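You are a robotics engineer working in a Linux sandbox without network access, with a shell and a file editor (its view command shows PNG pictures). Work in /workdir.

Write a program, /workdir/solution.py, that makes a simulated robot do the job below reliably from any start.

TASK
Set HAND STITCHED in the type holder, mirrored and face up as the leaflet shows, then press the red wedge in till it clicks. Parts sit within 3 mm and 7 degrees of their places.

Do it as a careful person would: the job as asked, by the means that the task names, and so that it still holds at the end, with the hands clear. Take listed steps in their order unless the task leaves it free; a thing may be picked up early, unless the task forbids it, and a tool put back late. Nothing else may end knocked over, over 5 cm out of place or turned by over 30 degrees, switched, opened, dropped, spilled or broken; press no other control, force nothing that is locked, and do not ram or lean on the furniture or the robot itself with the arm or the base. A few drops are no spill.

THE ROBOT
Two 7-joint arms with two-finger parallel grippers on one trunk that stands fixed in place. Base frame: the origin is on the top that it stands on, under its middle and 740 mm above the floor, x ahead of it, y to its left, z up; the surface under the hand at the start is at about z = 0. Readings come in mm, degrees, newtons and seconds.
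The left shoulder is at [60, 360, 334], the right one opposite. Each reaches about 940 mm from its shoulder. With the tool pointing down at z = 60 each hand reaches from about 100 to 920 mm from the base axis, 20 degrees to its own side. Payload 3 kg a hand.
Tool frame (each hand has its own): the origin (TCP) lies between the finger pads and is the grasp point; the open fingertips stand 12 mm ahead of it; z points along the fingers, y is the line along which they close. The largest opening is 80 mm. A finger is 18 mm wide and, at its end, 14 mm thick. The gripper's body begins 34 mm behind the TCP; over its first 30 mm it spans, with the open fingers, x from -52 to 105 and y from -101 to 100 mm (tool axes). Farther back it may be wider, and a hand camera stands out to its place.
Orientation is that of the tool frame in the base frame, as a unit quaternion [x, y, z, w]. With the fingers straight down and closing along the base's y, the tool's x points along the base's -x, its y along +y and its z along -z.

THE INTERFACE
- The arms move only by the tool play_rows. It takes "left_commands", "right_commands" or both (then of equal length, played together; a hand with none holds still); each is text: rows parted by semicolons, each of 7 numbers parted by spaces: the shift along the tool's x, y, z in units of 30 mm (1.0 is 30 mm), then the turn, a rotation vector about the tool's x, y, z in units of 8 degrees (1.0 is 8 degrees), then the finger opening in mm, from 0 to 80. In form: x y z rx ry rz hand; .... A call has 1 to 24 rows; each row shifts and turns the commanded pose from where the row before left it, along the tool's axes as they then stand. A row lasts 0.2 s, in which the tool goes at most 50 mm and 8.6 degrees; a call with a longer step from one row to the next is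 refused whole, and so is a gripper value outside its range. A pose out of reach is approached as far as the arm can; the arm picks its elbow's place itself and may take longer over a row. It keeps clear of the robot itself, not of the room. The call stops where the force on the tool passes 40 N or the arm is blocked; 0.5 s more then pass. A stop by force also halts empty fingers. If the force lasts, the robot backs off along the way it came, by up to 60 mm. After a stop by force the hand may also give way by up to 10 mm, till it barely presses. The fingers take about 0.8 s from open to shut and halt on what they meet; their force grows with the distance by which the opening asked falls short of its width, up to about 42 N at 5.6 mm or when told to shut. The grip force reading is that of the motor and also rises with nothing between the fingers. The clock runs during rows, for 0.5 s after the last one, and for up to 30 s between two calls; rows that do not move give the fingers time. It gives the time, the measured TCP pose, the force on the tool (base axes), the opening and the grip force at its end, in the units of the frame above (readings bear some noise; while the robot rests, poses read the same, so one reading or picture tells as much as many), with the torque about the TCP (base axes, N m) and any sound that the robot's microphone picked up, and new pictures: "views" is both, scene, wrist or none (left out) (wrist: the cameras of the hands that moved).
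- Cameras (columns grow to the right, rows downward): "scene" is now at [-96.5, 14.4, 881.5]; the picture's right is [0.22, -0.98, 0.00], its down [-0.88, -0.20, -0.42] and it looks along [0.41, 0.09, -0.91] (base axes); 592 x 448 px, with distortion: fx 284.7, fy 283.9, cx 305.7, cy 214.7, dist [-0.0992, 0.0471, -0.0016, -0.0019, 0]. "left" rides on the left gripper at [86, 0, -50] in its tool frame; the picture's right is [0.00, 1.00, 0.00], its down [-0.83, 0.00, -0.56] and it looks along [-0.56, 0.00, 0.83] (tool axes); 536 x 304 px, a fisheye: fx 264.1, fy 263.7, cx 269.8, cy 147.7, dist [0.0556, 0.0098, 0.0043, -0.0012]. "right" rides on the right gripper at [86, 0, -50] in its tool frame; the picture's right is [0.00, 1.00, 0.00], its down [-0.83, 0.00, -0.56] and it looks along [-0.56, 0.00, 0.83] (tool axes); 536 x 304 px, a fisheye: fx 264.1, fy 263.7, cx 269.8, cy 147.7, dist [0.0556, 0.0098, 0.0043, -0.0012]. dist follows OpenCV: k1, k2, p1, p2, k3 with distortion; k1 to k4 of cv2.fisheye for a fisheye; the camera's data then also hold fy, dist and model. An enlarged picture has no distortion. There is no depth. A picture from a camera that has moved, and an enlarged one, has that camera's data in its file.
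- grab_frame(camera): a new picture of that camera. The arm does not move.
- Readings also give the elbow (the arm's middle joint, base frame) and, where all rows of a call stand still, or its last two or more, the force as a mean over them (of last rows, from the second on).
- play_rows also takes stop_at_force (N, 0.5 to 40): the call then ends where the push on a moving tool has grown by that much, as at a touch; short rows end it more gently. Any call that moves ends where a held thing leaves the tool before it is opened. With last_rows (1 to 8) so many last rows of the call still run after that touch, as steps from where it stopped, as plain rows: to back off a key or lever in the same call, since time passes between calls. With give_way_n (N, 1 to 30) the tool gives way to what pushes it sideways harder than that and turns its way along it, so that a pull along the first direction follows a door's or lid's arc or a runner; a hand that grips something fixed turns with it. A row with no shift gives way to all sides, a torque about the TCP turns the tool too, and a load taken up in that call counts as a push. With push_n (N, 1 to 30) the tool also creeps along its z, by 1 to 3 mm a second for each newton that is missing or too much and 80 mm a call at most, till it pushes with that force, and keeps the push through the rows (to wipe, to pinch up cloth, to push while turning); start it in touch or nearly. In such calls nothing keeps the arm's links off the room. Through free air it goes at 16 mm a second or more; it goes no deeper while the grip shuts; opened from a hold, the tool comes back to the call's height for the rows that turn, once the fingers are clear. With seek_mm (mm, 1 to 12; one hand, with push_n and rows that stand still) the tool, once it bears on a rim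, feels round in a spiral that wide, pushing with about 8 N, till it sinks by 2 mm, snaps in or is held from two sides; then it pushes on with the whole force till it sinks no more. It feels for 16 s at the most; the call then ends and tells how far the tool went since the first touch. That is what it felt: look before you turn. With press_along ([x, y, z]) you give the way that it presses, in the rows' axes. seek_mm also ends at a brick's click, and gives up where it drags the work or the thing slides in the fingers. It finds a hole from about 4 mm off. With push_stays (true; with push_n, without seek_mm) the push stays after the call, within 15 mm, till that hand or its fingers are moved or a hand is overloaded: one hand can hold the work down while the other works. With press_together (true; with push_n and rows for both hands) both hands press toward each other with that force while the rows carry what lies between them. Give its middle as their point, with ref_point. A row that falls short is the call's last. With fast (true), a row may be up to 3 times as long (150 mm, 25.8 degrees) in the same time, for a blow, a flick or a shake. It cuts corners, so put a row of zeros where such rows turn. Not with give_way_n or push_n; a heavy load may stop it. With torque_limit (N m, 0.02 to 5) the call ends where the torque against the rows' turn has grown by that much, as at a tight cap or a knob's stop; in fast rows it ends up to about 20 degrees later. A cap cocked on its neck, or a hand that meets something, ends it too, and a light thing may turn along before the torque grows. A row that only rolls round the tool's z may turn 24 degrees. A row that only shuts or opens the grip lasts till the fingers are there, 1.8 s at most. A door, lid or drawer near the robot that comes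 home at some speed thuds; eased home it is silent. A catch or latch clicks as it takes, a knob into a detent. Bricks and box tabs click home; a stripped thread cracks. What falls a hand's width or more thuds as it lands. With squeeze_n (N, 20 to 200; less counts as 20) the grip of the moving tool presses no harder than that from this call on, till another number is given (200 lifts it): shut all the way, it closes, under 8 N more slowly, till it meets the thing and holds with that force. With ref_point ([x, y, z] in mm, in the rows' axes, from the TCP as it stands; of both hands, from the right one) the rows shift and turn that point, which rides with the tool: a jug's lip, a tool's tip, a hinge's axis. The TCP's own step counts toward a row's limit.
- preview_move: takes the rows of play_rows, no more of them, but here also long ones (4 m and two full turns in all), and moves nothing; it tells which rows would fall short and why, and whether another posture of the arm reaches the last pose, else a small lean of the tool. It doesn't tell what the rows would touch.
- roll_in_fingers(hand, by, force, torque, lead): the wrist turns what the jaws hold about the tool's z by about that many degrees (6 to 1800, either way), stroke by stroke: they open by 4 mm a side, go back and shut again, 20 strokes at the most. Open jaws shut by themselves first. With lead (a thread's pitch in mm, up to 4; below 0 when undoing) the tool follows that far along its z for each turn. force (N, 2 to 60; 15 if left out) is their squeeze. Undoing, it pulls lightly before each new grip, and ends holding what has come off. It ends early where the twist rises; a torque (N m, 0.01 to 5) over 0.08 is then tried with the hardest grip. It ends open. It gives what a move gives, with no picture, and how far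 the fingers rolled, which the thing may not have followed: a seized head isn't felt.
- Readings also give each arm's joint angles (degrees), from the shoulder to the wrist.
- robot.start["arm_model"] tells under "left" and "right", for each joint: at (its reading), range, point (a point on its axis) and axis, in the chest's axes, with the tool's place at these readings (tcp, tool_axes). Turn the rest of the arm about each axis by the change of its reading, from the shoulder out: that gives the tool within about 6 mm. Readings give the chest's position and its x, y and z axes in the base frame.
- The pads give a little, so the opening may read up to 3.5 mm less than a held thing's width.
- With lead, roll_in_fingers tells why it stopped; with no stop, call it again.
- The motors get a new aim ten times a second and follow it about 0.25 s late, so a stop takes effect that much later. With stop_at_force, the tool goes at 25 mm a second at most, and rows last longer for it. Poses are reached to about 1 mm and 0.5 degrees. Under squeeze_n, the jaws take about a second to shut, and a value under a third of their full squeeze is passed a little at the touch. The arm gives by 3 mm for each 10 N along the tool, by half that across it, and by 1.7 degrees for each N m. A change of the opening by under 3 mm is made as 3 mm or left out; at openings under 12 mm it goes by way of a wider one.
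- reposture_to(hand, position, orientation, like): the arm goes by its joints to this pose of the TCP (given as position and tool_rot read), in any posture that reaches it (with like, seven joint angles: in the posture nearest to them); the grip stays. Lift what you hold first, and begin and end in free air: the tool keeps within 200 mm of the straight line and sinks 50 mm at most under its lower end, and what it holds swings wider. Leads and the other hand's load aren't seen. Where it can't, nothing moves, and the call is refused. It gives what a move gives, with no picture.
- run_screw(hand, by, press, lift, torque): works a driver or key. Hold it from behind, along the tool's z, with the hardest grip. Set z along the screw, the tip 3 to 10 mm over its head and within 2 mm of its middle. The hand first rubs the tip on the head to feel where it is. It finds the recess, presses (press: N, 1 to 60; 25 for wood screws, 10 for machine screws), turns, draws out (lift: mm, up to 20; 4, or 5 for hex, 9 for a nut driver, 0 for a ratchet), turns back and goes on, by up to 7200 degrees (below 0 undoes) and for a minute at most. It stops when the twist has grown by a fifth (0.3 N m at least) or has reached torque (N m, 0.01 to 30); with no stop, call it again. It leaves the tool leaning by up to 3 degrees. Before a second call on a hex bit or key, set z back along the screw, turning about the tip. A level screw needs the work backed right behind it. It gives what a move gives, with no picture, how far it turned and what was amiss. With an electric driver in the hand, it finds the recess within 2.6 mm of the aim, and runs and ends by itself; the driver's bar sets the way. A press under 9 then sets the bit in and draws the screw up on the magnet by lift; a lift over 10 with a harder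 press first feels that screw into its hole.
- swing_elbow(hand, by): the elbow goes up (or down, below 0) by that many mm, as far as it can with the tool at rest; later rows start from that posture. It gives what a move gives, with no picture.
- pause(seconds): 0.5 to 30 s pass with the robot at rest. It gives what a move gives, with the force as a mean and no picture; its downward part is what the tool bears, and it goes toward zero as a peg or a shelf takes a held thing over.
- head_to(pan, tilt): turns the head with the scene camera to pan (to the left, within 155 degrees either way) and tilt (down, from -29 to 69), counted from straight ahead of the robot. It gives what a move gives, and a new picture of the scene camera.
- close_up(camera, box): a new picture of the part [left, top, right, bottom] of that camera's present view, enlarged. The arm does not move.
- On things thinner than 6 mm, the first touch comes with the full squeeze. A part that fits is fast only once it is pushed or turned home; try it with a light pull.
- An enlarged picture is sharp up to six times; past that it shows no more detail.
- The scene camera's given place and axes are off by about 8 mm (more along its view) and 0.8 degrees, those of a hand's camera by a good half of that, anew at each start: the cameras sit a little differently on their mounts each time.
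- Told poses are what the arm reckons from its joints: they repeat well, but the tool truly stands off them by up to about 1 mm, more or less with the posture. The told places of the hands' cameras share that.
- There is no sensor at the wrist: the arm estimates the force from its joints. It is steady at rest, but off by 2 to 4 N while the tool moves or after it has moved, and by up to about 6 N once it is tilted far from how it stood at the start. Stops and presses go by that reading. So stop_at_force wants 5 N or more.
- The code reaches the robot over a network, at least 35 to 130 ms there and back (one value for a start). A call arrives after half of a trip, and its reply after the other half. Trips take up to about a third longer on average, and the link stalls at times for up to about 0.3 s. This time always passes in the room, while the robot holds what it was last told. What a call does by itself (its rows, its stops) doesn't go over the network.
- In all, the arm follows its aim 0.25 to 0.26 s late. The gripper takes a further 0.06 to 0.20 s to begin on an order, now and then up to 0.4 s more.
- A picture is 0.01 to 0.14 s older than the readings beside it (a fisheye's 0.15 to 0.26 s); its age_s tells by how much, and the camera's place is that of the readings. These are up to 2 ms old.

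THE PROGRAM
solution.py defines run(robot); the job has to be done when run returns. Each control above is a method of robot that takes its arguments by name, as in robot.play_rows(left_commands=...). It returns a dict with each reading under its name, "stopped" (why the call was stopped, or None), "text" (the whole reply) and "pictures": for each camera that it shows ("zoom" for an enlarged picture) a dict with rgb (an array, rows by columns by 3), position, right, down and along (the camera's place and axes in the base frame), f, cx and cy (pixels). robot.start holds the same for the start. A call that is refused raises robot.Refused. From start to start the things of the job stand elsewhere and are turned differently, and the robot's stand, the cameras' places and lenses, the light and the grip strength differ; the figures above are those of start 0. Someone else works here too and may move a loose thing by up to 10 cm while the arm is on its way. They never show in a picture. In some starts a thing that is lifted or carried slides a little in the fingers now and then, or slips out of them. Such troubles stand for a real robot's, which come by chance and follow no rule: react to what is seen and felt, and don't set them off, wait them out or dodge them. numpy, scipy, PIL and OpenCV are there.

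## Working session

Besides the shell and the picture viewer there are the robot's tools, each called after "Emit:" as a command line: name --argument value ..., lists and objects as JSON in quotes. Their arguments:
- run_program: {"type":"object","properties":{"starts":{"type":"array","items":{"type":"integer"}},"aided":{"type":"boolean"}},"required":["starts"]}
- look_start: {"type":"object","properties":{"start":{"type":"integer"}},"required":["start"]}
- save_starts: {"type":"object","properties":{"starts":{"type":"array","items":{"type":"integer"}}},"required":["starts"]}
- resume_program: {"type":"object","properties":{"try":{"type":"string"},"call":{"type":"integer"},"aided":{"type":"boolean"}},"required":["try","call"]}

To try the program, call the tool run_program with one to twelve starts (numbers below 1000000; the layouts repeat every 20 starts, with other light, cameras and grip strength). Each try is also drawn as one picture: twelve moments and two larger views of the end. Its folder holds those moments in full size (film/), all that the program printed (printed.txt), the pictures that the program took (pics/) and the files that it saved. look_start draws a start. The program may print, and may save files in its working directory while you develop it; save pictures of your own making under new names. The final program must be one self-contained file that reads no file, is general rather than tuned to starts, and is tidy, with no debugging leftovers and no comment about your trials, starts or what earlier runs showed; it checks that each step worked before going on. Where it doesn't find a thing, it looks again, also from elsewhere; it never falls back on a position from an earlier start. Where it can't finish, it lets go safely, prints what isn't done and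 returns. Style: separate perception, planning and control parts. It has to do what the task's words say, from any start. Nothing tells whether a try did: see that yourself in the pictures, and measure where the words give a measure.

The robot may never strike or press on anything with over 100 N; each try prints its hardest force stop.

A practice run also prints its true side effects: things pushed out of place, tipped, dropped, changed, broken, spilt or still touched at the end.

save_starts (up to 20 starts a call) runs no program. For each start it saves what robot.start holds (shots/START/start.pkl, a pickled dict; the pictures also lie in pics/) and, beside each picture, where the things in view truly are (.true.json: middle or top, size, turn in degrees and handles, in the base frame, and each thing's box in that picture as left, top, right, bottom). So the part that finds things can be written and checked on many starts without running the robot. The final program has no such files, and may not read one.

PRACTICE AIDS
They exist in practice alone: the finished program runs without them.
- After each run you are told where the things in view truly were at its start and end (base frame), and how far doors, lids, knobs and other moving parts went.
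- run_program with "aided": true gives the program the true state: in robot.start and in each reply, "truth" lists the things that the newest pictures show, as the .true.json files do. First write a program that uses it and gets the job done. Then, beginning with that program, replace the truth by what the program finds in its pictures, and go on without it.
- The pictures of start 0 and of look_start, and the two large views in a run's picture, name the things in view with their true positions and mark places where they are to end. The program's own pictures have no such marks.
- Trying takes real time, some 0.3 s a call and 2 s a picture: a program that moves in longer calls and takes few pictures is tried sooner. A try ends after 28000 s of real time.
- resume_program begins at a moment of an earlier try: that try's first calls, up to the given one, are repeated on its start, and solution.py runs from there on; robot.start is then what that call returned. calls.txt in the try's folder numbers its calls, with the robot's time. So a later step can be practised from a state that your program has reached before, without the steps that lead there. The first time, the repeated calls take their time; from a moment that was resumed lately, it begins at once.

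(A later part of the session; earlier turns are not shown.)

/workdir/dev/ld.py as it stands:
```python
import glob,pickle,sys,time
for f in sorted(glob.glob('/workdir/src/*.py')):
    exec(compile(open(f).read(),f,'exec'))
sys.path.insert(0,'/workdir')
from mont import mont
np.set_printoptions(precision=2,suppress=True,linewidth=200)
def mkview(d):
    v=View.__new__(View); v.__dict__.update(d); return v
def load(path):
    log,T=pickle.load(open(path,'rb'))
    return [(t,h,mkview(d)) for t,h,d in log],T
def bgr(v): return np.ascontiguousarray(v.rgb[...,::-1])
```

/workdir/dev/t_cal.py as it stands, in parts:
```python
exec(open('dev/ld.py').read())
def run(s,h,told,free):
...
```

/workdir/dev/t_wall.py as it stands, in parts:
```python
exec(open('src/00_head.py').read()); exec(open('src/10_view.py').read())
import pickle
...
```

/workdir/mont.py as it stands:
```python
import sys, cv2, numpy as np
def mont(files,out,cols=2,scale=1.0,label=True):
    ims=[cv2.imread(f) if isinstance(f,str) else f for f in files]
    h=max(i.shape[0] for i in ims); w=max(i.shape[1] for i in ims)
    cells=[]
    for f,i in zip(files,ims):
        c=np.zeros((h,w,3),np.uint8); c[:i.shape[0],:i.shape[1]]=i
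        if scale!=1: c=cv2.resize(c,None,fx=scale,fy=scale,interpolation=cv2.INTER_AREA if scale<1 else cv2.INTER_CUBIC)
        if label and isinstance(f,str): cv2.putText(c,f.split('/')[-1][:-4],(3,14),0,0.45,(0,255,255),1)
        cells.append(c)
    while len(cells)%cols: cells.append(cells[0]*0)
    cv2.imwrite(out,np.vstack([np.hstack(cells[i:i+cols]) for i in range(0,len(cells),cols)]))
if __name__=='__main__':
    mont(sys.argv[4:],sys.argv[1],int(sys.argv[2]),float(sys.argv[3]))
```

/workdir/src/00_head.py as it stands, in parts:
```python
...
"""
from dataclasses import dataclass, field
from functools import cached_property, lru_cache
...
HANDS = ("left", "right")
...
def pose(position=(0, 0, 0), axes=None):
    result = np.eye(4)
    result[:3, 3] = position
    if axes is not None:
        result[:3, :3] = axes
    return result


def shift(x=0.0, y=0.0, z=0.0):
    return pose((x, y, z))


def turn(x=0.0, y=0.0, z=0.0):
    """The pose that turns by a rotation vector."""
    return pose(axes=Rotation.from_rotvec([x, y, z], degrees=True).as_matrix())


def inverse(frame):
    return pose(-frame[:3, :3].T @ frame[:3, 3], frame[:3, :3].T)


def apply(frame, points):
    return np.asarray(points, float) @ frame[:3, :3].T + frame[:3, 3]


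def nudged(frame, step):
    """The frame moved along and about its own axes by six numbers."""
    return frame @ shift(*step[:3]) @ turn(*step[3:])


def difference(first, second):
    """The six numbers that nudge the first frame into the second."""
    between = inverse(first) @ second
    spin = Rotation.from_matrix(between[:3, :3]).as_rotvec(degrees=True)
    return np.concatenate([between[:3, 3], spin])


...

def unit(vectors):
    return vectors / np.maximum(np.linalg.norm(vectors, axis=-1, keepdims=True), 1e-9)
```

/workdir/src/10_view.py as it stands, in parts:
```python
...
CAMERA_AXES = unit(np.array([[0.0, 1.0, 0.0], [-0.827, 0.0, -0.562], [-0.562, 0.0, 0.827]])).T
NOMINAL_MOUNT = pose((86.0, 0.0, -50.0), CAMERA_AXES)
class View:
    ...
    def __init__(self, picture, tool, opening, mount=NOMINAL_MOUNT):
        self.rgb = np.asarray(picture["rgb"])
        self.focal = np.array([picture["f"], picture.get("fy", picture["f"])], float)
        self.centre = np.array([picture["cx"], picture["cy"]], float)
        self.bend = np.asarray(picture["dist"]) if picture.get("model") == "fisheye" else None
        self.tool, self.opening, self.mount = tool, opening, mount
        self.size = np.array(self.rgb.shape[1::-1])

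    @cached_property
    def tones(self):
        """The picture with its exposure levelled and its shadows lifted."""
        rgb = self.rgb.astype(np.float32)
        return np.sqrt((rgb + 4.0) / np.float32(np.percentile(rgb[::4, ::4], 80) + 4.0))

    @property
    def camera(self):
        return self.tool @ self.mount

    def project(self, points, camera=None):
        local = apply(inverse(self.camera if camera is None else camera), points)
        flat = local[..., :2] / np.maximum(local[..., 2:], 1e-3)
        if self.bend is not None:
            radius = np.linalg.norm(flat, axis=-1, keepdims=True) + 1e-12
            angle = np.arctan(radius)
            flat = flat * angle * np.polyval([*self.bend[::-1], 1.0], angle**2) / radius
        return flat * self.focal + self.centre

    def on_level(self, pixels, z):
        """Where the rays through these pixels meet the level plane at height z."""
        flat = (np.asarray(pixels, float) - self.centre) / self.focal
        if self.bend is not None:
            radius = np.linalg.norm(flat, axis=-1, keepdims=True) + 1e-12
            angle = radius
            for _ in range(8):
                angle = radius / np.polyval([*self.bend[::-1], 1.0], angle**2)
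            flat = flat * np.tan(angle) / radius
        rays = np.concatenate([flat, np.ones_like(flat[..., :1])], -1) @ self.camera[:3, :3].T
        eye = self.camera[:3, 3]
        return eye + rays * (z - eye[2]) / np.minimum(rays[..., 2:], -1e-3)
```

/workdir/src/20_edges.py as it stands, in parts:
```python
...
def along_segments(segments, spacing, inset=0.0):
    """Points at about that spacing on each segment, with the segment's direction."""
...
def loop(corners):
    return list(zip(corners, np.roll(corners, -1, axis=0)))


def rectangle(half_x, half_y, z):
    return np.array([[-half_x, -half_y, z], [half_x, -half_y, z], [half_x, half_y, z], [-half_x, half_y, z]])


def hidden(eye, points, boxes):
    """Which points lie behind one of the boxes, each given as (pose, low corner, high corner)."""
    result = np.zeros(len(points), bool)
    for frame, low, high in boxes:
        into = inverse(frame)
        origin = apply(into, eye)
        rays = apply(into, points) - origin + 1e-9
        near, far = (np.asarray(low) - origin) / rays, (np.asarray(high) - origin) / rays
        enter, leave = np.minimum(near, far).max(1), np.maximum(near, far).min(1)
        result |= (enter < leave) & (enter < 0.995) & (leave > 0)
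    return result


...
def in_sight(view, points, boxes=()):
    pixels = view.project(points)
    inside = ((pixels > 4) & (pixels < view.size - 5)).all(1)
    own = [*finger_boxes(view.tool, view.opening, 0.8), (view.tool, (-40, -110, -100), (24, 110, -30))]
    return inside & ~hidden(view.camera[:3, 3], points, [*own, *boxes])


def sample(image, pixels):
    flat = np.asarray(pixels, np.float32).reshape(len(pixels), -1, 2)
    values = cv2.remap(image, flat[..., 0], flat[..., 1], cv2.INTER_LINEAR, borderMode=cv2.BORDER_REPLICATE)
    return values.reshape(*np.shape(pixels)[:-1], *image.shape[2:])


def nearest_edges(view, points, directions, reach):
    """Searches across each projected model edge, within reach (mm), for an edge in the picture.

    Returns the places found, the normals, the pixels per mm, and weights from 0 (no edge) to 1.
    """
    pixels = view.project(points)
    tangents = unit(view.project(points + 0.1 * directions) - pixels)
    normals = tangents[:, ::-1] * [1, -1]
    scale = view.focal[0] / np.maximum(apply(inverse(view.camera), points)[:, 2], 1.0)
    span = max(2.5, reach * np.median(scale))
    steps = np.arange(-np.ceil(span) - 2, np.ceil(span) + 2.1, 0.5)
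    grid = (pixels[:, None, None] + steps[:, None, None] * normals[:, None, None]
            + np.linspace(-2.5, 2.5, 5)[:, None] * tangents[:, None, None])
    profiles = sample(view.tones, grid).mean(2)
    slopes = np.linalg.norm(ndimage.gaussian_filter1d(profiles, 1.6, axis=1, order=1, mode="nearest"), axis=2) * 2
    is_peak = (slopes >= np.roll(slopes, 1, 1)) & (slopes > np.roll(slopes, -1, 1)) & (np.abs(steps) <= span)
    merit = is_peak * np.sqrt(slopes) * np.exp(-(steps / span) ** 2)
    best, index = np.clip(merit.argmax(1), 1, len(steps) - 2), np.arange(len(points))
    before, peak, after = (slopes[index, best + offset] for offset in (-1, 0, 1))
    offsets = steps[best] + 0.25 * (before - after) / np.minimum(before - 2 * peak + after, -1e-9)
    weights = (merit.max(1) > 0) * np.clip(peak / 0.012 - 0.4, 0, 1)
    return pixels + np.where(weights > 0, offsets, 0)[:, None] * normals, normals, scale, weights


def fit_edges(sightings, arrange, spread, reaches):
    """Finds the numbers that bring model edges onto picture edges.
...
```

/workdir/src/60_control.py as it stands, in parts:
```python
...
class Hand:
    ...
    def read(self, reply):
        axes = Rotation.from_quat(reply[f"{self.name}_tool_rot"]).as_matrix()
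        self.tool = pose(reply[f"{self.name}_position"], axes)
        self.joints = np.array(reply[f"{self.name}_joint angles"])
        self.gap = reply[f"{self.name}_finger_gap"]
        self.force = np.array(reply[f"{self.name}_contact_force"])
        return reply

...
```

View /workdir/m0.png

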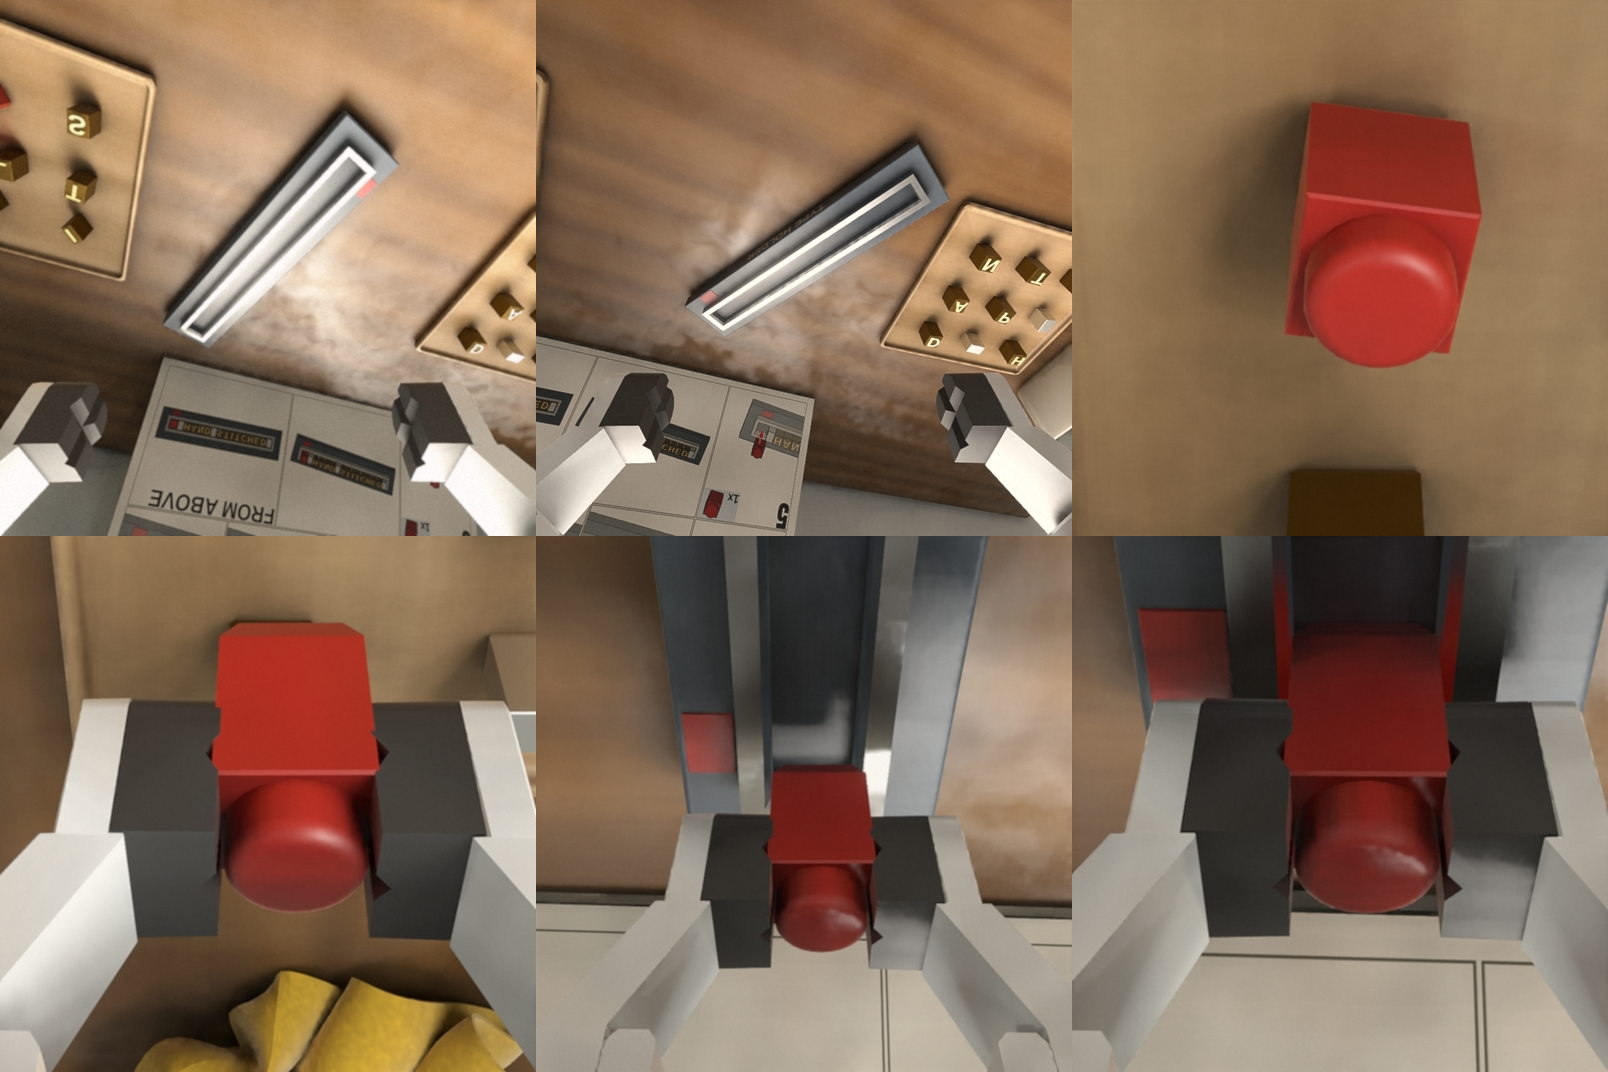

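```bash
cd /workdir && cat >> dev/ld.py <<'E'
def survey(s): return load(glob.glob(f'/workdir/runs/01[12]_start{s}/log.pkl')[0])
def ortho(v,x0,x1,y0,y1,z,res):
    X,Y=np.meshgrid(np.arange(x1,x0,-res),np.arange(y1,y0,-res),indexing='ij')
    px=v.project(np.stack([X,Y,X*0+z],-1)).astype(np.float32)
    return cv2.remap(bgr(v),px[...,0],px[...,1],cv2.INTER_CUBIC)
E
cat > /tmp/a.py <<'E'
exec(open('dev/ld.py').read())
ims=[]
for s in range(20,40):
    L,T=survey(s)
    W={h:v for t,h,v in L if t=='wide'}
    i=np.hstack([ortho(W['left'],100,560,55,620,15,2.2),ortho(W['right'],100,560,-500,55,15,2.2)])
    cv2.putText(i,str(s),(5,30),0,1,(255,255,0),2); ims.append(i)
mont(ims,'m0.png',3,1)
E
python3 /tmp/a.py
```

```text
(no output)
```

View /workdir/m0.png

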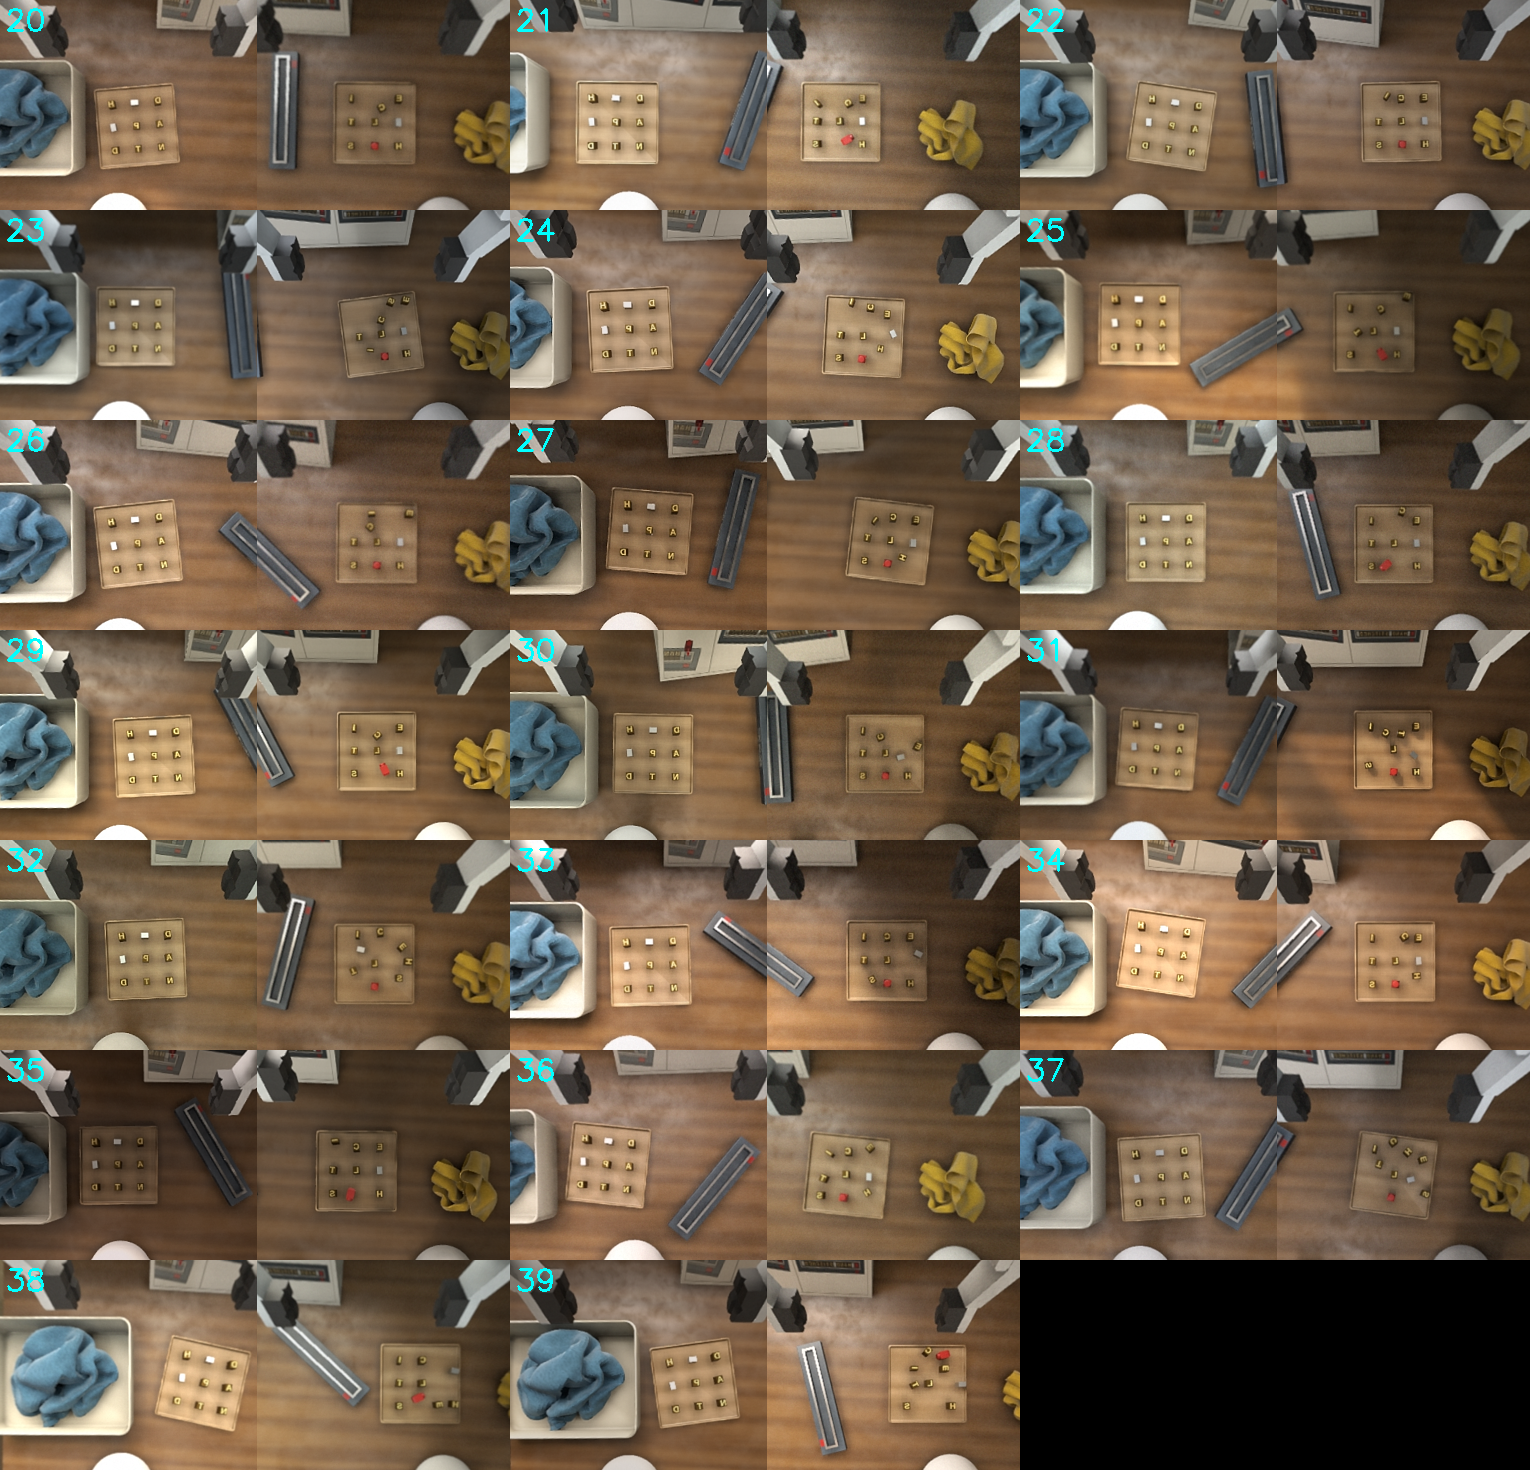

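```bash
cd /workdir; cat > /tmp/a.py <<'E'
exec(open('dev/ld.py').read())
ims=[]
for s,hh in ((20,'right'),(27,'left')):
    L,T=survey(s)
    ims+=[bgr(v) for t,h,v in L if t in('f80','f24') and h==hh]
    print([(v.focal,v.centre,v.opening) for t,h,v in L if t in('f80','f24') and h==hh])
mont(ims,'m0.png',3,1)
E
python3 /tmp/a.py
```

```text
[(array([811.6, 811.6]), array([ 739.4, -102.6]), 80.0), (array([809.9, 809.9]), array([-204.6, -102.2]), 80.0), (array([825.4, 825.4]), array([267., -20.]), 23.7)]
[(array([811.6, 811.6]), array([ 739.4, -102.6]), 80.1), (array([809.9, 809.9]), array([-204.6, -102.2]), 80.1), (array([825.4, 825.4]), array([267., -20.]), 23.4)]
```

View /workdir/m0.png

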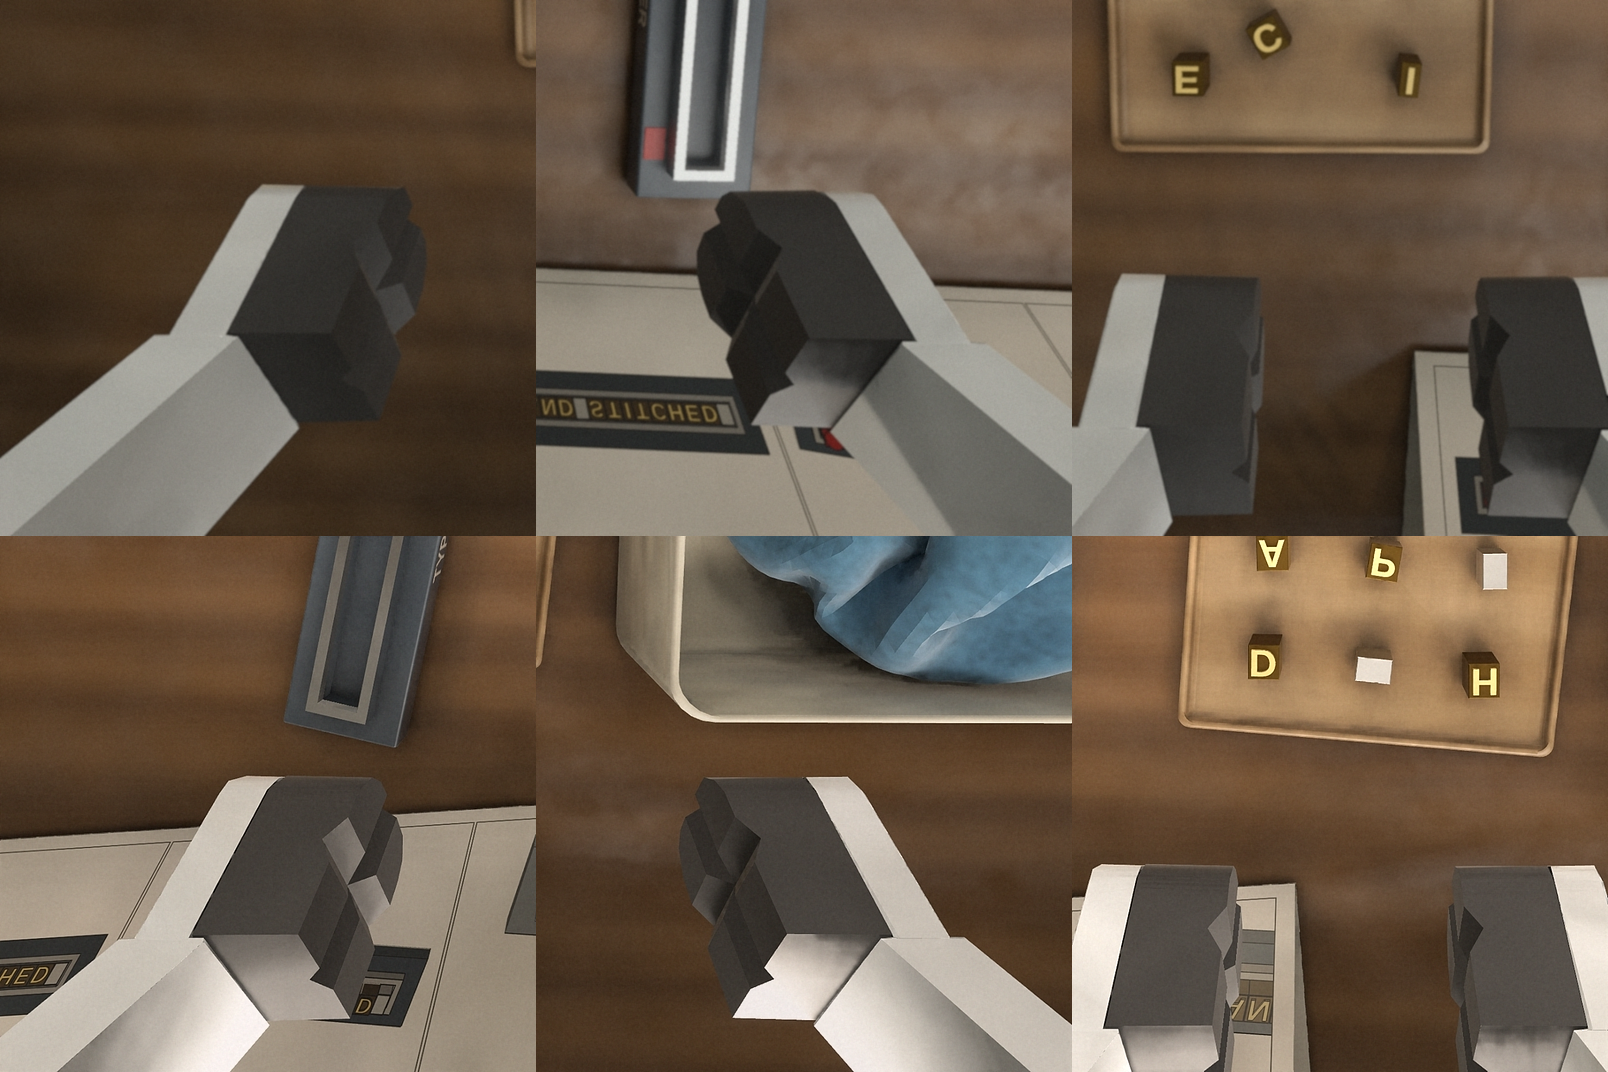

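```bash
cd /workdir && cat > dev/t_fing.py <<'E'
exec(open('dev/ld.py').read())
L,T=survey(27); V=[v for t,h,v in L if t in('f80','f24') and h=='left']
for v,o in zip(V,(80,80,24)): v.tool=np.eye(4); v.opening=o
obs=[(0,-1,dict(A=(281,241),B=(192,401),C=(297,398),D=(350,482),E=(203,402),F=(268,488),G=(120,403),H=(133,402),I=(229,246),J=(0,494),K=(228,535))),
(1,1,dict(A=(269,241),B=(356,401),C=(251,398),D=(197,482),E=(344,402),F=(278,489),G=(428,402),H=(414,401))),
(2,-1,dict(A=(69,330),B=(32,492),C=(140,489))),(2,1,dict(A=(479,331),B=(514,492),C=(404,489)))]
def pts(p):
    xa,ub,za,xb,zb,xe,ue,ze,ug,uh,ua,uc=p
    return dict(A=(xa,ua,za),B=(xb,ub,zb),C=(xb,uc,zb),D=(-xb,uc,zb),E=(xe,ue,ze),F=(-xe,ue,ze),G=(xe,ug,ze),H=(xb,uh,zb))
def res(x):
    P=pts(x[6:]); C=nudged(NOMINAL_MOUNT,x[:6]); r=[]
    for i,s,o in obs:
        for k,px in o.items():
            if k in P: a=P[k]; r+=list(V[i].project(np.array([a[0],s*(a[1]+V[i].opening/2),a[2]]),C)-px)
    return np.r_[r,x[:6]/[5,5,5,.5,.5,.5],(x[8]-11.5)*10]
x=least_squares(res,[0]*6+[9,10,12,9,-9,9,9,-9,18,16,10,0]).x
print(x[:6]);print(pts(np.round(x[6:],2).tolist())); print(res(x))
E
python3 dev/t_fing.py
```

```text
[-0.19 -5.02  9.31  0.34 -0.2   0.09]
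{'A': (6.91, 9.31, 11.5), 'B': (8.47, 8.8, -4.84), 'C': (8.47, -0.55, -4.84), 'D': (-8.47, -0.55, -4.84), 'E': (8.83, 7.43, -5.22), 'F': (-8.83, 7.43, -5.22), 'G': (8.83, 14.7, -5.22), 'H': (8.47, 13.91, -4.84)}
[-1.9   0.64 -0.43 -1.36  0.41  1.71 -0.47  0.25  0.15  0.36  1.    0.14  0.32 -0.7   0.74 -2.39 -1.93  0.25  0.44 -1.31 -1.12  1.62  0.23  0.21  0.81  0.39  0.24 -0.73  0.32  0.45  0.73 -1.27 -1.52
  0.07  0.62 -1.01  0.57  2.06 -1.48 -0.96 -0.24 -0.71  1.47  2.22 -0.04 -1.    1.86  0.69 -0.41  0.18 -0.04]
```

```bash
cd /workdir && python3 - <<'E'
import re
s=open('src/10_view.py').read()
s=s.replace('''    @property
    def camera(self):''','''    @cached_property
    def grain(self):
        """The direction of the edge at each pixel, as a doubled angle that is short on weak edges."""
        smooth = cv2.GaussianBlur(self.tones, (0, 0), 1.2)
        across, down = (cv2.Sobel(smooth, cv2.CV_32F, *order, scale=0.125) for order in ((1, 0), (0, 1)))
        xx, xy, yy = (across**2).sum(2), (across * down).sum(2), (down**2).sum(2)
        return np.dstack([yy - xx, -2 * xy]) / (xx + yy + np.float32(0.02**2))[..., None]

    @property
    def camera(self):''')
open('src/10_view.py','w').write(s)
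s=open('src/20_edges.py').read()
s=s.replace('''def nearest_edges(''','''def edge_support(view, points, directions, offsets, blur):
    """How much picture edge lies under the model's edges, for each offset of the whole model."""
    tangents = unit(view.project(points + 0.1 * directions) - view.project(points))
    doubled = np.stack([tangents[:, 0] ** 2 - tangents[:, 1] ** 2, 2 * tangents[:, 0] * tangents[:, 1]], 1)
    grain = cv2.GaussianBlur(view.grain, (0, 0), blur * view.scale(points.mean(0)))
    return (sample(grain, view.project(points + offsets[:, None])) * doubled).sum((1, 2))


def nearest_edges(''')
s=s.replace("scale = view.focal[0] / np.maximum(apply(inverse(view.camera), points)[:, 2], 1.0)","scale = view.scale(points)")
open('src/20_edges.py','w').write(s)
s=open('src/10_view.py').read()
s=s.replace('''    def on_level(''','''    def scale(self, points):
        """Pixels per mm at these points."""
        return self.focal[0] / np.maximum(apply(inverse(self.camera), points)[..., 2], 1.0)

    def on_level(''')
open('src/10_view.py','w').write(s)
s=open('src/00_head.py').read()
s=s.replace('''def unit(''','''def grid(*axes):
    return np.stack(np.meshgrid(*axes, indexing="ij"), -1).astype(float)


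def unit(''')
open('src/00_head.py','w').write(s)
E
cat > dev/t_fing2.py <<'E'
exec(open('dev/ld.py').read())
L,T=survey(27); V=[v for t,h,v in L if t in('f80','f24') and h=='left']
C=nudged(NOMINAL_MOUNT,[-0.19,-5.02,9.31,0.34,-0.2,0.09])
v=V[0]; v.tool=np.eye(4)
def onx(px,x):
    r=C[:3,:3]@np.r_[(np.array(px)-v.centre)/v.focal,1]; p=C[:3,3]+r*(x-C[0,3])/r[0]; return np.array([p[0],-p[1]-40,p[2]])
print(onx((229,246),7),onx((0,494),8.83),onx((228,535),-8.83),onx((60,535),8.83))
S=np.array([[(7.1,9.25,9.5),(8.47,8.8,-4.84)],[(8.47,8.8,-4.84),(8.47,-.55,-4.84)],[(8.83,7.43,-5.22),(-8.83,7.43,-5.22)],[(6.91,12,11.5),(6.91,1,11.5)],
 [(7.1,14.3,9),(8.47,13.91,-4.84)],[(8.83,14.7,-5.22),onx((0,494),8.83)],[(-8.83,7.43,-5.22),onx((228,535),-8.83)],[(-8.47,-.55,-4.84),(-8.47,6,-4.84)]])
def model(S,op):
    a=S+[0,op/2,0]; both=np.vstack([a,a*[1,-1,1]]); 
    t=np.linspace(.12,.88,8)[:,None,None]
    p=(both[:,0]*(1-t)+both[:,1]*t).reshape(-1,3); d=np.tile(unit(both[:,1]-both[:,0]),(8,1)); return p,d
sets=[]
offs=grid(*[np.arange(-15,15.1,1.5)]*3).reshape(-1,3)
t0=time.time()
for s in range(20,40):
    L,T=survey(s)
    for hh in HANDS:
        V=[v for t,h,v in L if t in('f80','f24') and h==hh]
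        for v,o in zip(V,(80,80,24)): v.tool=np.eye(4); v.opening=o
        sc=0
        for v in V[:2]:
            p,d=model(S,80); m=(p[:,1]<0) if v is V[0] else (p[:,1]>0); sc=sc+edge_support(v,p[m],d[m],offs,.6)
        M=shift(*-offs[sc.argmax()])@NOMINAL_MOUNT
        sets.append([s,hh,V,M])
print(time.time()-t0)
def fit(V,M,S,use):
    si=[];ms=[]
    for v in [V[i] for i in use]:
        v.mount=M; p,d=model(S,v.opening); px=v.project(p); m=((px>6)&(px<529)).all(1); si.append((v,p[m],d[m])); ms.append(m)
    x,q=fit_edges(si,lambda x:[(np.eye(4),nudged(M,x))]*len(si),[5,5,5,1,1,1],(1.5,1,.5,.4))
    return nudged(M,x),np.concatenate(q).mean(),ms
for it in range(4):
    data=[]
    for e in sets:
        e[3],q,ms=fit(e[2],e[3],S,(0,1,2))
        for v,m in zip(e[2],ms):
            v.mount=e[3]; p,d=model(S,v.opening); px,n,sc,w=nearest_edges(v,p[m],d[m],.5); data.append((v,m,px,n,w))
    def res(y):
        S2=S+y.reshape(S.shape); mm={o:model(S2,o)[0] for o in (80,24)}
        return np.r_[np.concatenate([((v.project(mm[v.opening][m])-px)*n).sum(1)*w for v,m,px,n,w in data]),y*3]
    r=least_squares(res,np.zeros(S.size),loss='soft_l1',f_scale=.7,max_nfev=6); S=S+r.x.reshape(S.shape); print(np.median(np.abs(r.fun)),np.abs(r.x).max())
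print(np.round(S,2).tolist())
X=[];D=[]
for s,hh,V,M in sets:
    M1,q,_=fit(V,M,S,(0,1,2)); M2,q2,_=fit(V,M,S,(0,1)); X.append(difference(NOMINAL_MOUNT,M1)); D.append(difference(inverse(M1),inverse(M2)))
    if q<.7: print(s,hh,X[-1],q)
print(np.mean(X,0),np.std(X,0),np.abs(X).max(0)); print(np.mean(D,0),np.std(D,0))
pickle.dump((S,{(s,hh):M for s,hh,V,M in sets}),open('/tmp/mounts.pkl','wb'))
E
python3 dev/t_fing2.py
```

```text
[ 7.   14.29 10.93] [  8.83  20.02 -12.1 ] [-8.83  9.48 -9.09] [  8.83  13.27 -14.82]
6.528362989425659
0.38337218280065033 1.3266592248794922
0.3409208859335831 0.5898265607731297
0.3314473383562535 0.3126381283936995
0.31473026052722464 0.29016978169302426
[[[7.51, 9.45, 9.55], [7.59, 9.33, -4.89]], [[8.12, 8.81, -4.66], [7.97, -0.54, -4.48]], [[8.84, 7.96, -4.72], [-8.83, 7.98, -4.58]], [[7.1, 12.02, 11.48], [5.82, 1.05, 12.27]], [[7.45, 14.33, 9.05], [7.47, 14.33, -4.9]], [[7.57, 15.7, -4.76], [8.33, 19.85, -12.26]], [[-10.5, 8.2, -4.82], [-10.82, 10.38, -8.63]], [[-9.08, -0.56, -4.5], [-9.31, 5.99, -4.56]]]
[-0.95  1.05  0.56  0.42  0.03  0.  ] [2.6  3.04 6.86 0.32 0.29 0.33] [ 6.    7.82 18.39  0.88  0.63  1.04]
[-0.01 -0.01  0.   -0.01  0.   -0.03] [0.03 0.1  0.02 0.11 0.05 0.19]
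```

```bash
cd /workdir && cat > src/22_fingers.py <<'E'
# Edges of a finger in the tool's frame, with y counted from the pad's face.
FINGER_EDGES = np.array([
    [[7.51, 9.45, 9.55], [7.59, 9.33, -4.89]], [[8.12, 8.81, -4.66], [7.97, -0.54, -4.48]],
    [[8.84, 7.96, -4.72], [-8.83, 7.98, -4.58]], [[7.10, 12.02, 11.48], [5.82, 1.05, 12.27]],
    [[7.45, 14.33, 9.05], [7.47, 14.33, -4.90]], [[7.57, 15.70, -4.76], [8.33, 19.85, -12.26]],
    [[-10.50, 8.20, -4.82], [-10.82, 10.38, -8.63]], [[-9.08, -0.56, -4.50], [-9.31, 5.99, -4.56]],
])
FINGER_BOXES = ([85, 184, 205, 304], [335, 184, 455, 304])


def fit_mount(views):
    """Where the camera truly sits on the hand, from a close-up of each open finger, or None."""
    outward = FINGER_EDGES + [0.0, 40.0, 0.0]
    models = [along_segments(outward * [1, side, 1], 1.2, 0.8) for side in (-1, 1)]
    offsets = grid(np.arange(-13.5, 14, 1.5), np.arange(-13.5, 14, 1.5), np.arange(-28, 29, 2.0)).reshape(-1, 3)
    offsets = offsets @ CAMERA_AXES.T
    views = [view.placed(np.eye(4), NOMINAL_MOUNT) for view in views]
    support = sum(edge_support(view, *model, -offsets, 0.6) for view, model in zip(views, models))
    rough = shift(*offsets[support.argmax()]) @ NOMINAL_MOUNT
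    sightings = []
    for view, (points, directions) in zip(views, models):
        view = view.placed(np.eye(4), rough)
        shown = view.shows(points)
        sightings.append((view, points[shown], directions[shown]))
    step, matches = fit_edges(sightings, lambda step: [(np.eye(4), nudged(rough, step))] * 2,
                              (5, 5, 5, 0.4, 0.4, 0.4), (1.5, 1.0, 0.5, 0.4))
    return nudged(rough, step) if min(match.sum() for match in matches) > 25 else None


E
python3 - <<'E'
s=open('src/10_view.py').read()
s=s.replace('''    @cached_property
    def tones''','''    def placed(self, tool, mount):
        """The same picture, as taken from another pose."""
        twin = copy.copy(self)
        twin.tool, twin.mount = tool, mount
        return twin

    @cached_property
    def tones''')
s=s.replace('''    def scale(''','''    def shows(self, points):
        pixels = self.project(points)
        return ((pixels > 4) & (pixels < self.size - 5)).all(-1)

    def scale(''')
s=s.replace('''    @cached_property
    def grain''','''    @cached_property
    def hues(self):
        """Per pixel: the logs of red over green, of blue over green, and of the brightness."""
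        logs = np.log(cv2.GaussianBlur(self.rgb.astype(np.float32), (0, 0), 0.8) + 6.0)
        return np.dstack([logs[..., 0] - logs[..., 1], logs[..., 2] - logs[..., 1], logs[..., 1]])

    @cached_property
    def grain''')
open('src/10_view.py','w').write(s)
s=open('src/00_head.py').read()
s=s.replace('from dataclasses','import copy\nfrom dataclasses')
open('src/00_head.py','w').write(s)
s=open('src/20_edges.py').read()
s=s.replace('''    pixels = view.project(points)
    inside = ((pixels > 4) & (pixels < view.size - 5)).all(1)
''','').replace("return inside & ~hidden(","return view.shows(points) & ~hidden(")
s=s.replace('''    result = np.zeros(len(points), bool)''','''    result = np.zeros(np.shape(points)[:-1], bool)''').replace(".max(1), np.maximum(near, far).min(1)",".max(-1), np.maximum(near, far).min(-1)")
open('src/20_edges.py','w').write(s)
E
cat > src/24_holder.py <<'E'
# ======================================================================================
# Perception: the holder
# ======================================================================================

PLATE = (127.3, 28.0, 16.0)
RIM_OUTSIDE = (113.4, 14.35, 25.0)
RIM_INSIDE = (108.4, 9.45, 25.0)
MARK = shift(99.0, -21.0, 0.0)
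TABLE = grid(np.arange(90.0, 641.0, 3.0), np.arange(-560.0, 661.0, 3.0), [0.0])[:, :, 0]


def seen_on(views, points):
    """The hues at these points in each view, measured from the view's median; nan where hidden."""
    layers = []
    for view in views:
        hues, shown = sample(view.hues, view.project(points)), in_sight(view, points)
        layers.append(np.where(shown[..., None], hues - np.median(hues[shown], axis=0), np.nan))
    return np.array(layers)


def spot_holder(views):
    """The rough pose of the holder: a blue-grey bar with wood on all sides and a red mark, or None."""
    points = TABLE + [0, 0, PLATE[2]]
    hues = seen_on(views, points)
    blue = np.clip((hues[..., 1] - hues[..., 0]) / 0.5 - 0.4, 0, 1)
    counts = np.isfinite(blue).sum(0)
    blue = np.where(counts > 0, np.nansum(blue, 0) / np.maximum(counts, 1), 0.3).astype(np.float32)
    around = grid(*[np.arange(-156.0, 157.0, 3.0)] * 2, [0.0])[:, :, 0]
    best = (0.35, None)
    for yaw in range(0, 180, 3):
        x, y = np.abs(np.moveaxis(apply(turn(z=-yaw), around), -1, 0))[:2]
        plate = (x < PLATE[0]) & (y < PLATE[1]) & ((y > 12) | (x > 110))
        sides = (x < PLATE[0]) & (y > PLATE[1]) & (y < PLATE[1] + 24)
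        ends = (x > PLATE[0]) & (x < PLATE[0] + 21) & (y < PLATE[1])
        weights = plate / plate.sum() - 0.75 * sides / sides.sum() - 0.25 * ends / ends.sum()
        score = cv2.filter2D(blue, -1, weights.astype(np.float32), borderType=cv2.BORDER_REPLICATE)
        if score.max() > best[0]:
            best = (score.max(), shift(*TABLE.reshape(-1, 3)[score.argmax()]) @ turn(z=yaw))
    print(round(float(best[0]),2),end=' ')
    return best[1]


def holder_edges(eye):
    """Points and directions on the holder's edges that show from the eye, in the holder's frame."""
    plate, outside, inside = (rectangle(*size) for size in (PLATE, RIM_OUTSIDE, RIM_INSIDE))
    segments = [*loop(plate), *loop(outside), *loop(inside), *loop(apply(MARK, rectangle(8.0, 5.0, 16.4)))]
    segments += [*loop(plate * [1, 1, 0])]
    parts = [along_segments([ends], 4.0 if np.ptp(np.array(ends)[:, 0]) > 30 else 1.5, 1.0) for ends in segments]
    points, directions = (np.vstack(part) for part in zip(*parts))
    solids = [(np.eye(4), (-x + 0.1, -y + 0.1, 0.1), (x - 0.1, y - 0.1, z - 0.1)) for x, y, z in (PLATE, RIM_OUTSIDE)]
    shown = ~hidden(eye, points, solids)
    return points[shown], directions[shown]


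def fit_holder(views, guess, search, boxes=()):
    """The holder's pose near a guess, from its edges, and the share of them that was found."""
    models = []
    for view in views:
        points, directions = holder_edges(apply(inverse(guess), view.camera[:3, 3]))
        shown = in_sight(view, apply(guess, points), boxes)
        if shown.sum() > 20:
            models.append((view, points[shown], directions[shown]))
    if not models:
        return guess, 0.0
    middle = shift(np.vstack([points for _, points, _ in models])[:, 0].mean())
    steps = np.arange(-search, search + 0.1, 1.0)
    offsets = grid(steps, steps, [0.0]).reshape(-1, 3) @ guess[:3, :3].T
    best = (-np.inf, guess)
    for yaw in np.arange(-0.4 * search, 0.41 * search, 0.6):
        frame = guess @ middle @ turn(z=yaw) @ inverse(middle)
        support = sum(edge_support(view, apply(frame, points), directions @ frame[:3, :3].T, offsets, 0.5)
                      for view, points, directions in models)
        best = max(best, (support.max(), shift(*offsets[support.argmax()]) @ frame), key=lambda pair: pair[0])

    def moved(step):
        return best[1] @ shift(step[0], step[1]) @ turn(z=step[2])

    step, matches = fit_edges(models, lambda step: [(moved(step), view.camera) for view, _, _ in models],
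                              (3.0, 3.0, 1.0), (1.5, 1.0, 0.8))
    return moved(step), float(np.concatenate(matches).mean())


def mark_redness(views, holder):
    """How much redder the mark's place is than the like place at the other end."""
    patch = apply(MARK, grid(np.arange(-6, 7, 2), np.arange(-4, 2, 1.5), [16.4]).reshape(-1, 3))
    ends = np.array([apply(holder, patch), apply(holder @ turn(z=180), patch)])
    red = []
    for view in views:
        red.append(np.where(in_sight(view, ends), sample(view.hues, view.project(ends))[..., 0], np.nan))
    red = np.moveaxis(red, 1, 0).reshape(2, -1)
    levels = [np.nanpercentile(end, 75) if np.isfinite(end).any() else 0.2 for end in red]
    return levels[0] - levels[1]


E
cat > dev/t_hold.py <<'E'
exec(open('dev/ld.py').read())
R={};t0=time.time()
for s in range(20,40):
    L,T=survey(s); t=[t for t in T if t['name']=='type holder'][0]; H0=shift(*t['centre'][:2],0)@turn(z=t['yaw'])
    for hh in HANDS:
        M=fit_mount([v for tg,h,v in L if tg=='f80' and h==hh])
        for tg,h,v in L:
            if h==hh: v.mount=M
    W=[v for tg,h,v in L if tg in('wide','mid')]
    F=spot_holder(W); r=mark_redness(W,F)
    if r<0: F=F@turn(z=180)
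    print(s,round(float(r),2),difference(H0,F)[[0,1,5]],end=' ')
    for tg,h,v in L:
        if tg=='holder':
            F2,q=fit_holder([v],F,10); print(difference(H0,F2)[[0,1,5]],round(q,2),end=' '); R[s,h]=(v,F2,H0)
    print()
print(time.time()-t0)
pickle.dump({k:(v.__dict__,F,H0) for k,(v,F,H0) in R.items()},open('/tmp/hold.pkl','wb'))
E
python3 dev/t_hold.py
```

```text
0.57 20 0.5 [-2.   -0.03  1.  ] [-1.68  1.35  0.22] 0.67 [-0.68 -1.25  0.13] 0.64 
0.6 21 0.88 [2.19 2.87 1.  ] [ 2.75 -0.07 -0.33] 0.67 [ 1.    1.83 -0.24] 0.64 
0.57 22 -0.83 [ 2.2   1.78 -0.  ] [ 0.59 -0.71  0.33] 0.68 [0.63 1.52 0.23] 0.66 
0.66 23 0.65 [-3.87  1.41  0.  ] [-3.49  0.73 -0.53] 0.59 [-1.74 -1.06 -0.45] 0.62 
0.61 24 0.86 [3.35 2.18 0.  ] [ 1.49  0.09 -0.22] 0.69 [ 0.54  2.54 -0.39] 0.64 
0.66 25 -0.81 [ 1.1 -4.1 -0. ] [-1.16 -3.14  0.44] 0.76 [-0.44 -2.93  0.53] 0.62 
0.58 26 -0.83 [ 3.52 -0.77  2.  ] [-0.41 -2.1   0.2 ] 0.67 [ 1.97  0.6  -0.01] 0.61 
0.72 27 0.89 [4.61 2.18 2.  ] [ 1.21 -0.09  0.45] 0.78 [1.89 2.6  0.44] 0.69 
0.61 28 0.53 [-2.38  2.71  0.  ] [-1.69  1.54 -0.21] 0.69 [-2.51 -0.78 -0.19] 0.65 
0.57 29 -0.89 [ 3.13 -0.47 -0.  ] [ 1.74 -2.61  0.41] 0.65 [1.78 0.67 0.24] 0.67 
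0.7 30 -0.7 [ 4.1   1.79 -0.  ] [ 1.75 -0.27  0.36] 0.67 [3.23 1.35 0.24] 0.67 
0.74 31 0.96 [3.56 1.82 0.  ] [ 2.51 -0.35  0.35] 0.75 [0.43 1.48 0.32] 0.71 
0.61 32 -0.63 [-3.42  1.16 -0.  ] [-2.03  1.19  0.56] 0.72 [ 0.12 -0.55  0.52] 0.61 
0.67 33 0.65 [-1.81  2.4   1.  ] [-1.12  2.32  0.14] 0.69 [-1.38  0.21  0.28] 0.68 
0.62 34 -0.61 [ 0.69 -0.72  2.  ] [-3.16 -0.99  0.15] 0.72 [-0.11 -1.28  0.15] 0.65 
0.68 35 0.68 [-2.6  1.5  0. ] [-1.45  2.12  0.26] 0.81 [-2.91  0.42  0.29] 0.68 
0.62 36 -0.76 [ 1.81 -3.71  1.  ] [-0.97 -0.66 -0.11] 0.8 [ 0.23 -2.93 -0.15] 0.65 
0.64 37 -0.72 [-0.64 -2.76 -1.  ] [-1.77 -0.28 -0.  ] 0.66 [-1.46 -1.28 -0.07] 0.72 
0.52 38 -0.81 [ 4.09 -4.39  1.  ] [ 1.15 -4.61  0.18] 0.64 [ 2.61 -0.97  0.16] 0.59 
0.55 39 -0.95 [ 1.7  -1.45  1.  ] [ 0.79 -1.9  -0.04] 0.71 [ 2.28  0.85 -0.27] 0.76 
28.493645906448364
```

```bash
cd /workdir && cat > /tmp/a.py <<'E'
exec(open('dev/ld.py').read())
R=pickle.load(open('/tmp/hold.pkl','rb'))
ends=np.array([[-100,0,22],[100,0,22.]])
D=[]
for k,(d,F,H0) in R.items():
    v=mkview(d); D.append((v,v.project(apply(F,ends)),apply(H0,ends)))
for told in (0,1):
  for ang in (-.6,-.42,-.3,0,.3,.42):
    r=[]
    for v,px,X in D:
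        tool=shift(*(v.told-apply(v.tool,NOMINAL_MOUNT[:3,3])))@v.tool if told else v.tool
        r.append((v.placed(tool,turn(y=ang)@v.mount).on_level(px,22)-X).mean(0))
    r=np.array(r); print(told,ang,r[0::2].mean(0),r[1::2].mean(0),r[0::2].std(0),r[1::2].std(0))
print(np.mean([difference(NOMINAL_MOUNT,turn(y=.42)@v.mount) for v,_,_ in D],0),np.mean([difference(NOMINAL_MOUNT,turn(y=-.42)@v.mount) for v,_,_ in D],0))
x=np.array([v.told-apply(v.tool,NOMINAL_MOUNT[:3,3]) for v,_,_ in D]); print(x[0::2].mean(0),x[0::2].std(0),x[1::2].mean(0),x[1::2].std(0))
E
python3 /tmp/a.py
```

```text
0 -0.6 [ 0.46 -1.17  0.  ] [0.88 0.81 0.  ] [0.89 0.61 0.  ] [0.82 0.46 0.  ]
0 -0.42 [-0.31 -0.53  0.  ] [ 0.12  0.17 -0.  ] [0.89 0.62 0.  ] [0.82 0.46 0.  ]
0 -0.3 [-0.81 -0.1   0.  ] [-0.38 -0.26  0.  ] [0.89 0.64 0.  ] [0.82 0.46 0.  ]
0 0 [-2.08  0.97  0.  ] [-1.65 -1.33  0.  ] [0.9  0.68 0.  ] [0.82 0.47 0.  ]
0 0.3 [-3.35  2.03 -0.  ] [-2.91 -2.39  0.  ] [0.9  0.73 0.  ] [0.83 0.5  0.  ]
0 0.42 [-3.86  2.46  0.  ] [-3.41 -2.81  0.  ] [0.91 0.76 0.  ] [0.83 0.51 0.  ]
1 -0.6 [ 0.66 -0.97 -0.  ] [0.7  0.25 0.  ] [0.93 0.72 0.  ] [0.89 0.72 0.  ]
1 -0.42 [-0.11 -0.33  0.  ] [-0.06 -0.39  0.  ] [0.92 0.74 0.  ] [0.88 0.7  0.  ]
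1 -0.3 [-0.62  0.1   0.  ] [-0.57 -0.81  0.  ] [0.92 0.76 0.  ] [0.87 0.7  0.  ]
1 0 [-1.89  1.17 -0.  ] [-1.83 -1.88 -0.  ] [0.91 0.81 0.  ] [0.85 0.68 0.  ]
1 0.3 [-3.16  2.23  0.  ] [-3.09 -2.94 -0.  ] [0.9  0.87 0.  ] [0.83 0.68 0.  ]
1 0.42 [-3.67  2.66 -0.  ] [-3.6  -3.37 -0.  ] [0.9 0.9 0. ] [0.83 0.68 0.  ]
[-0.89  1.64  0.29  0.8   0.    0.02] [-0.89  0.33  0.9  -0.04  0.    0.02]
[0.15 0.28 0.4 ] [0.5  0.41 0.26] [-0.18 -0.55 -0.04] [0.87 0.84 0.29]
```

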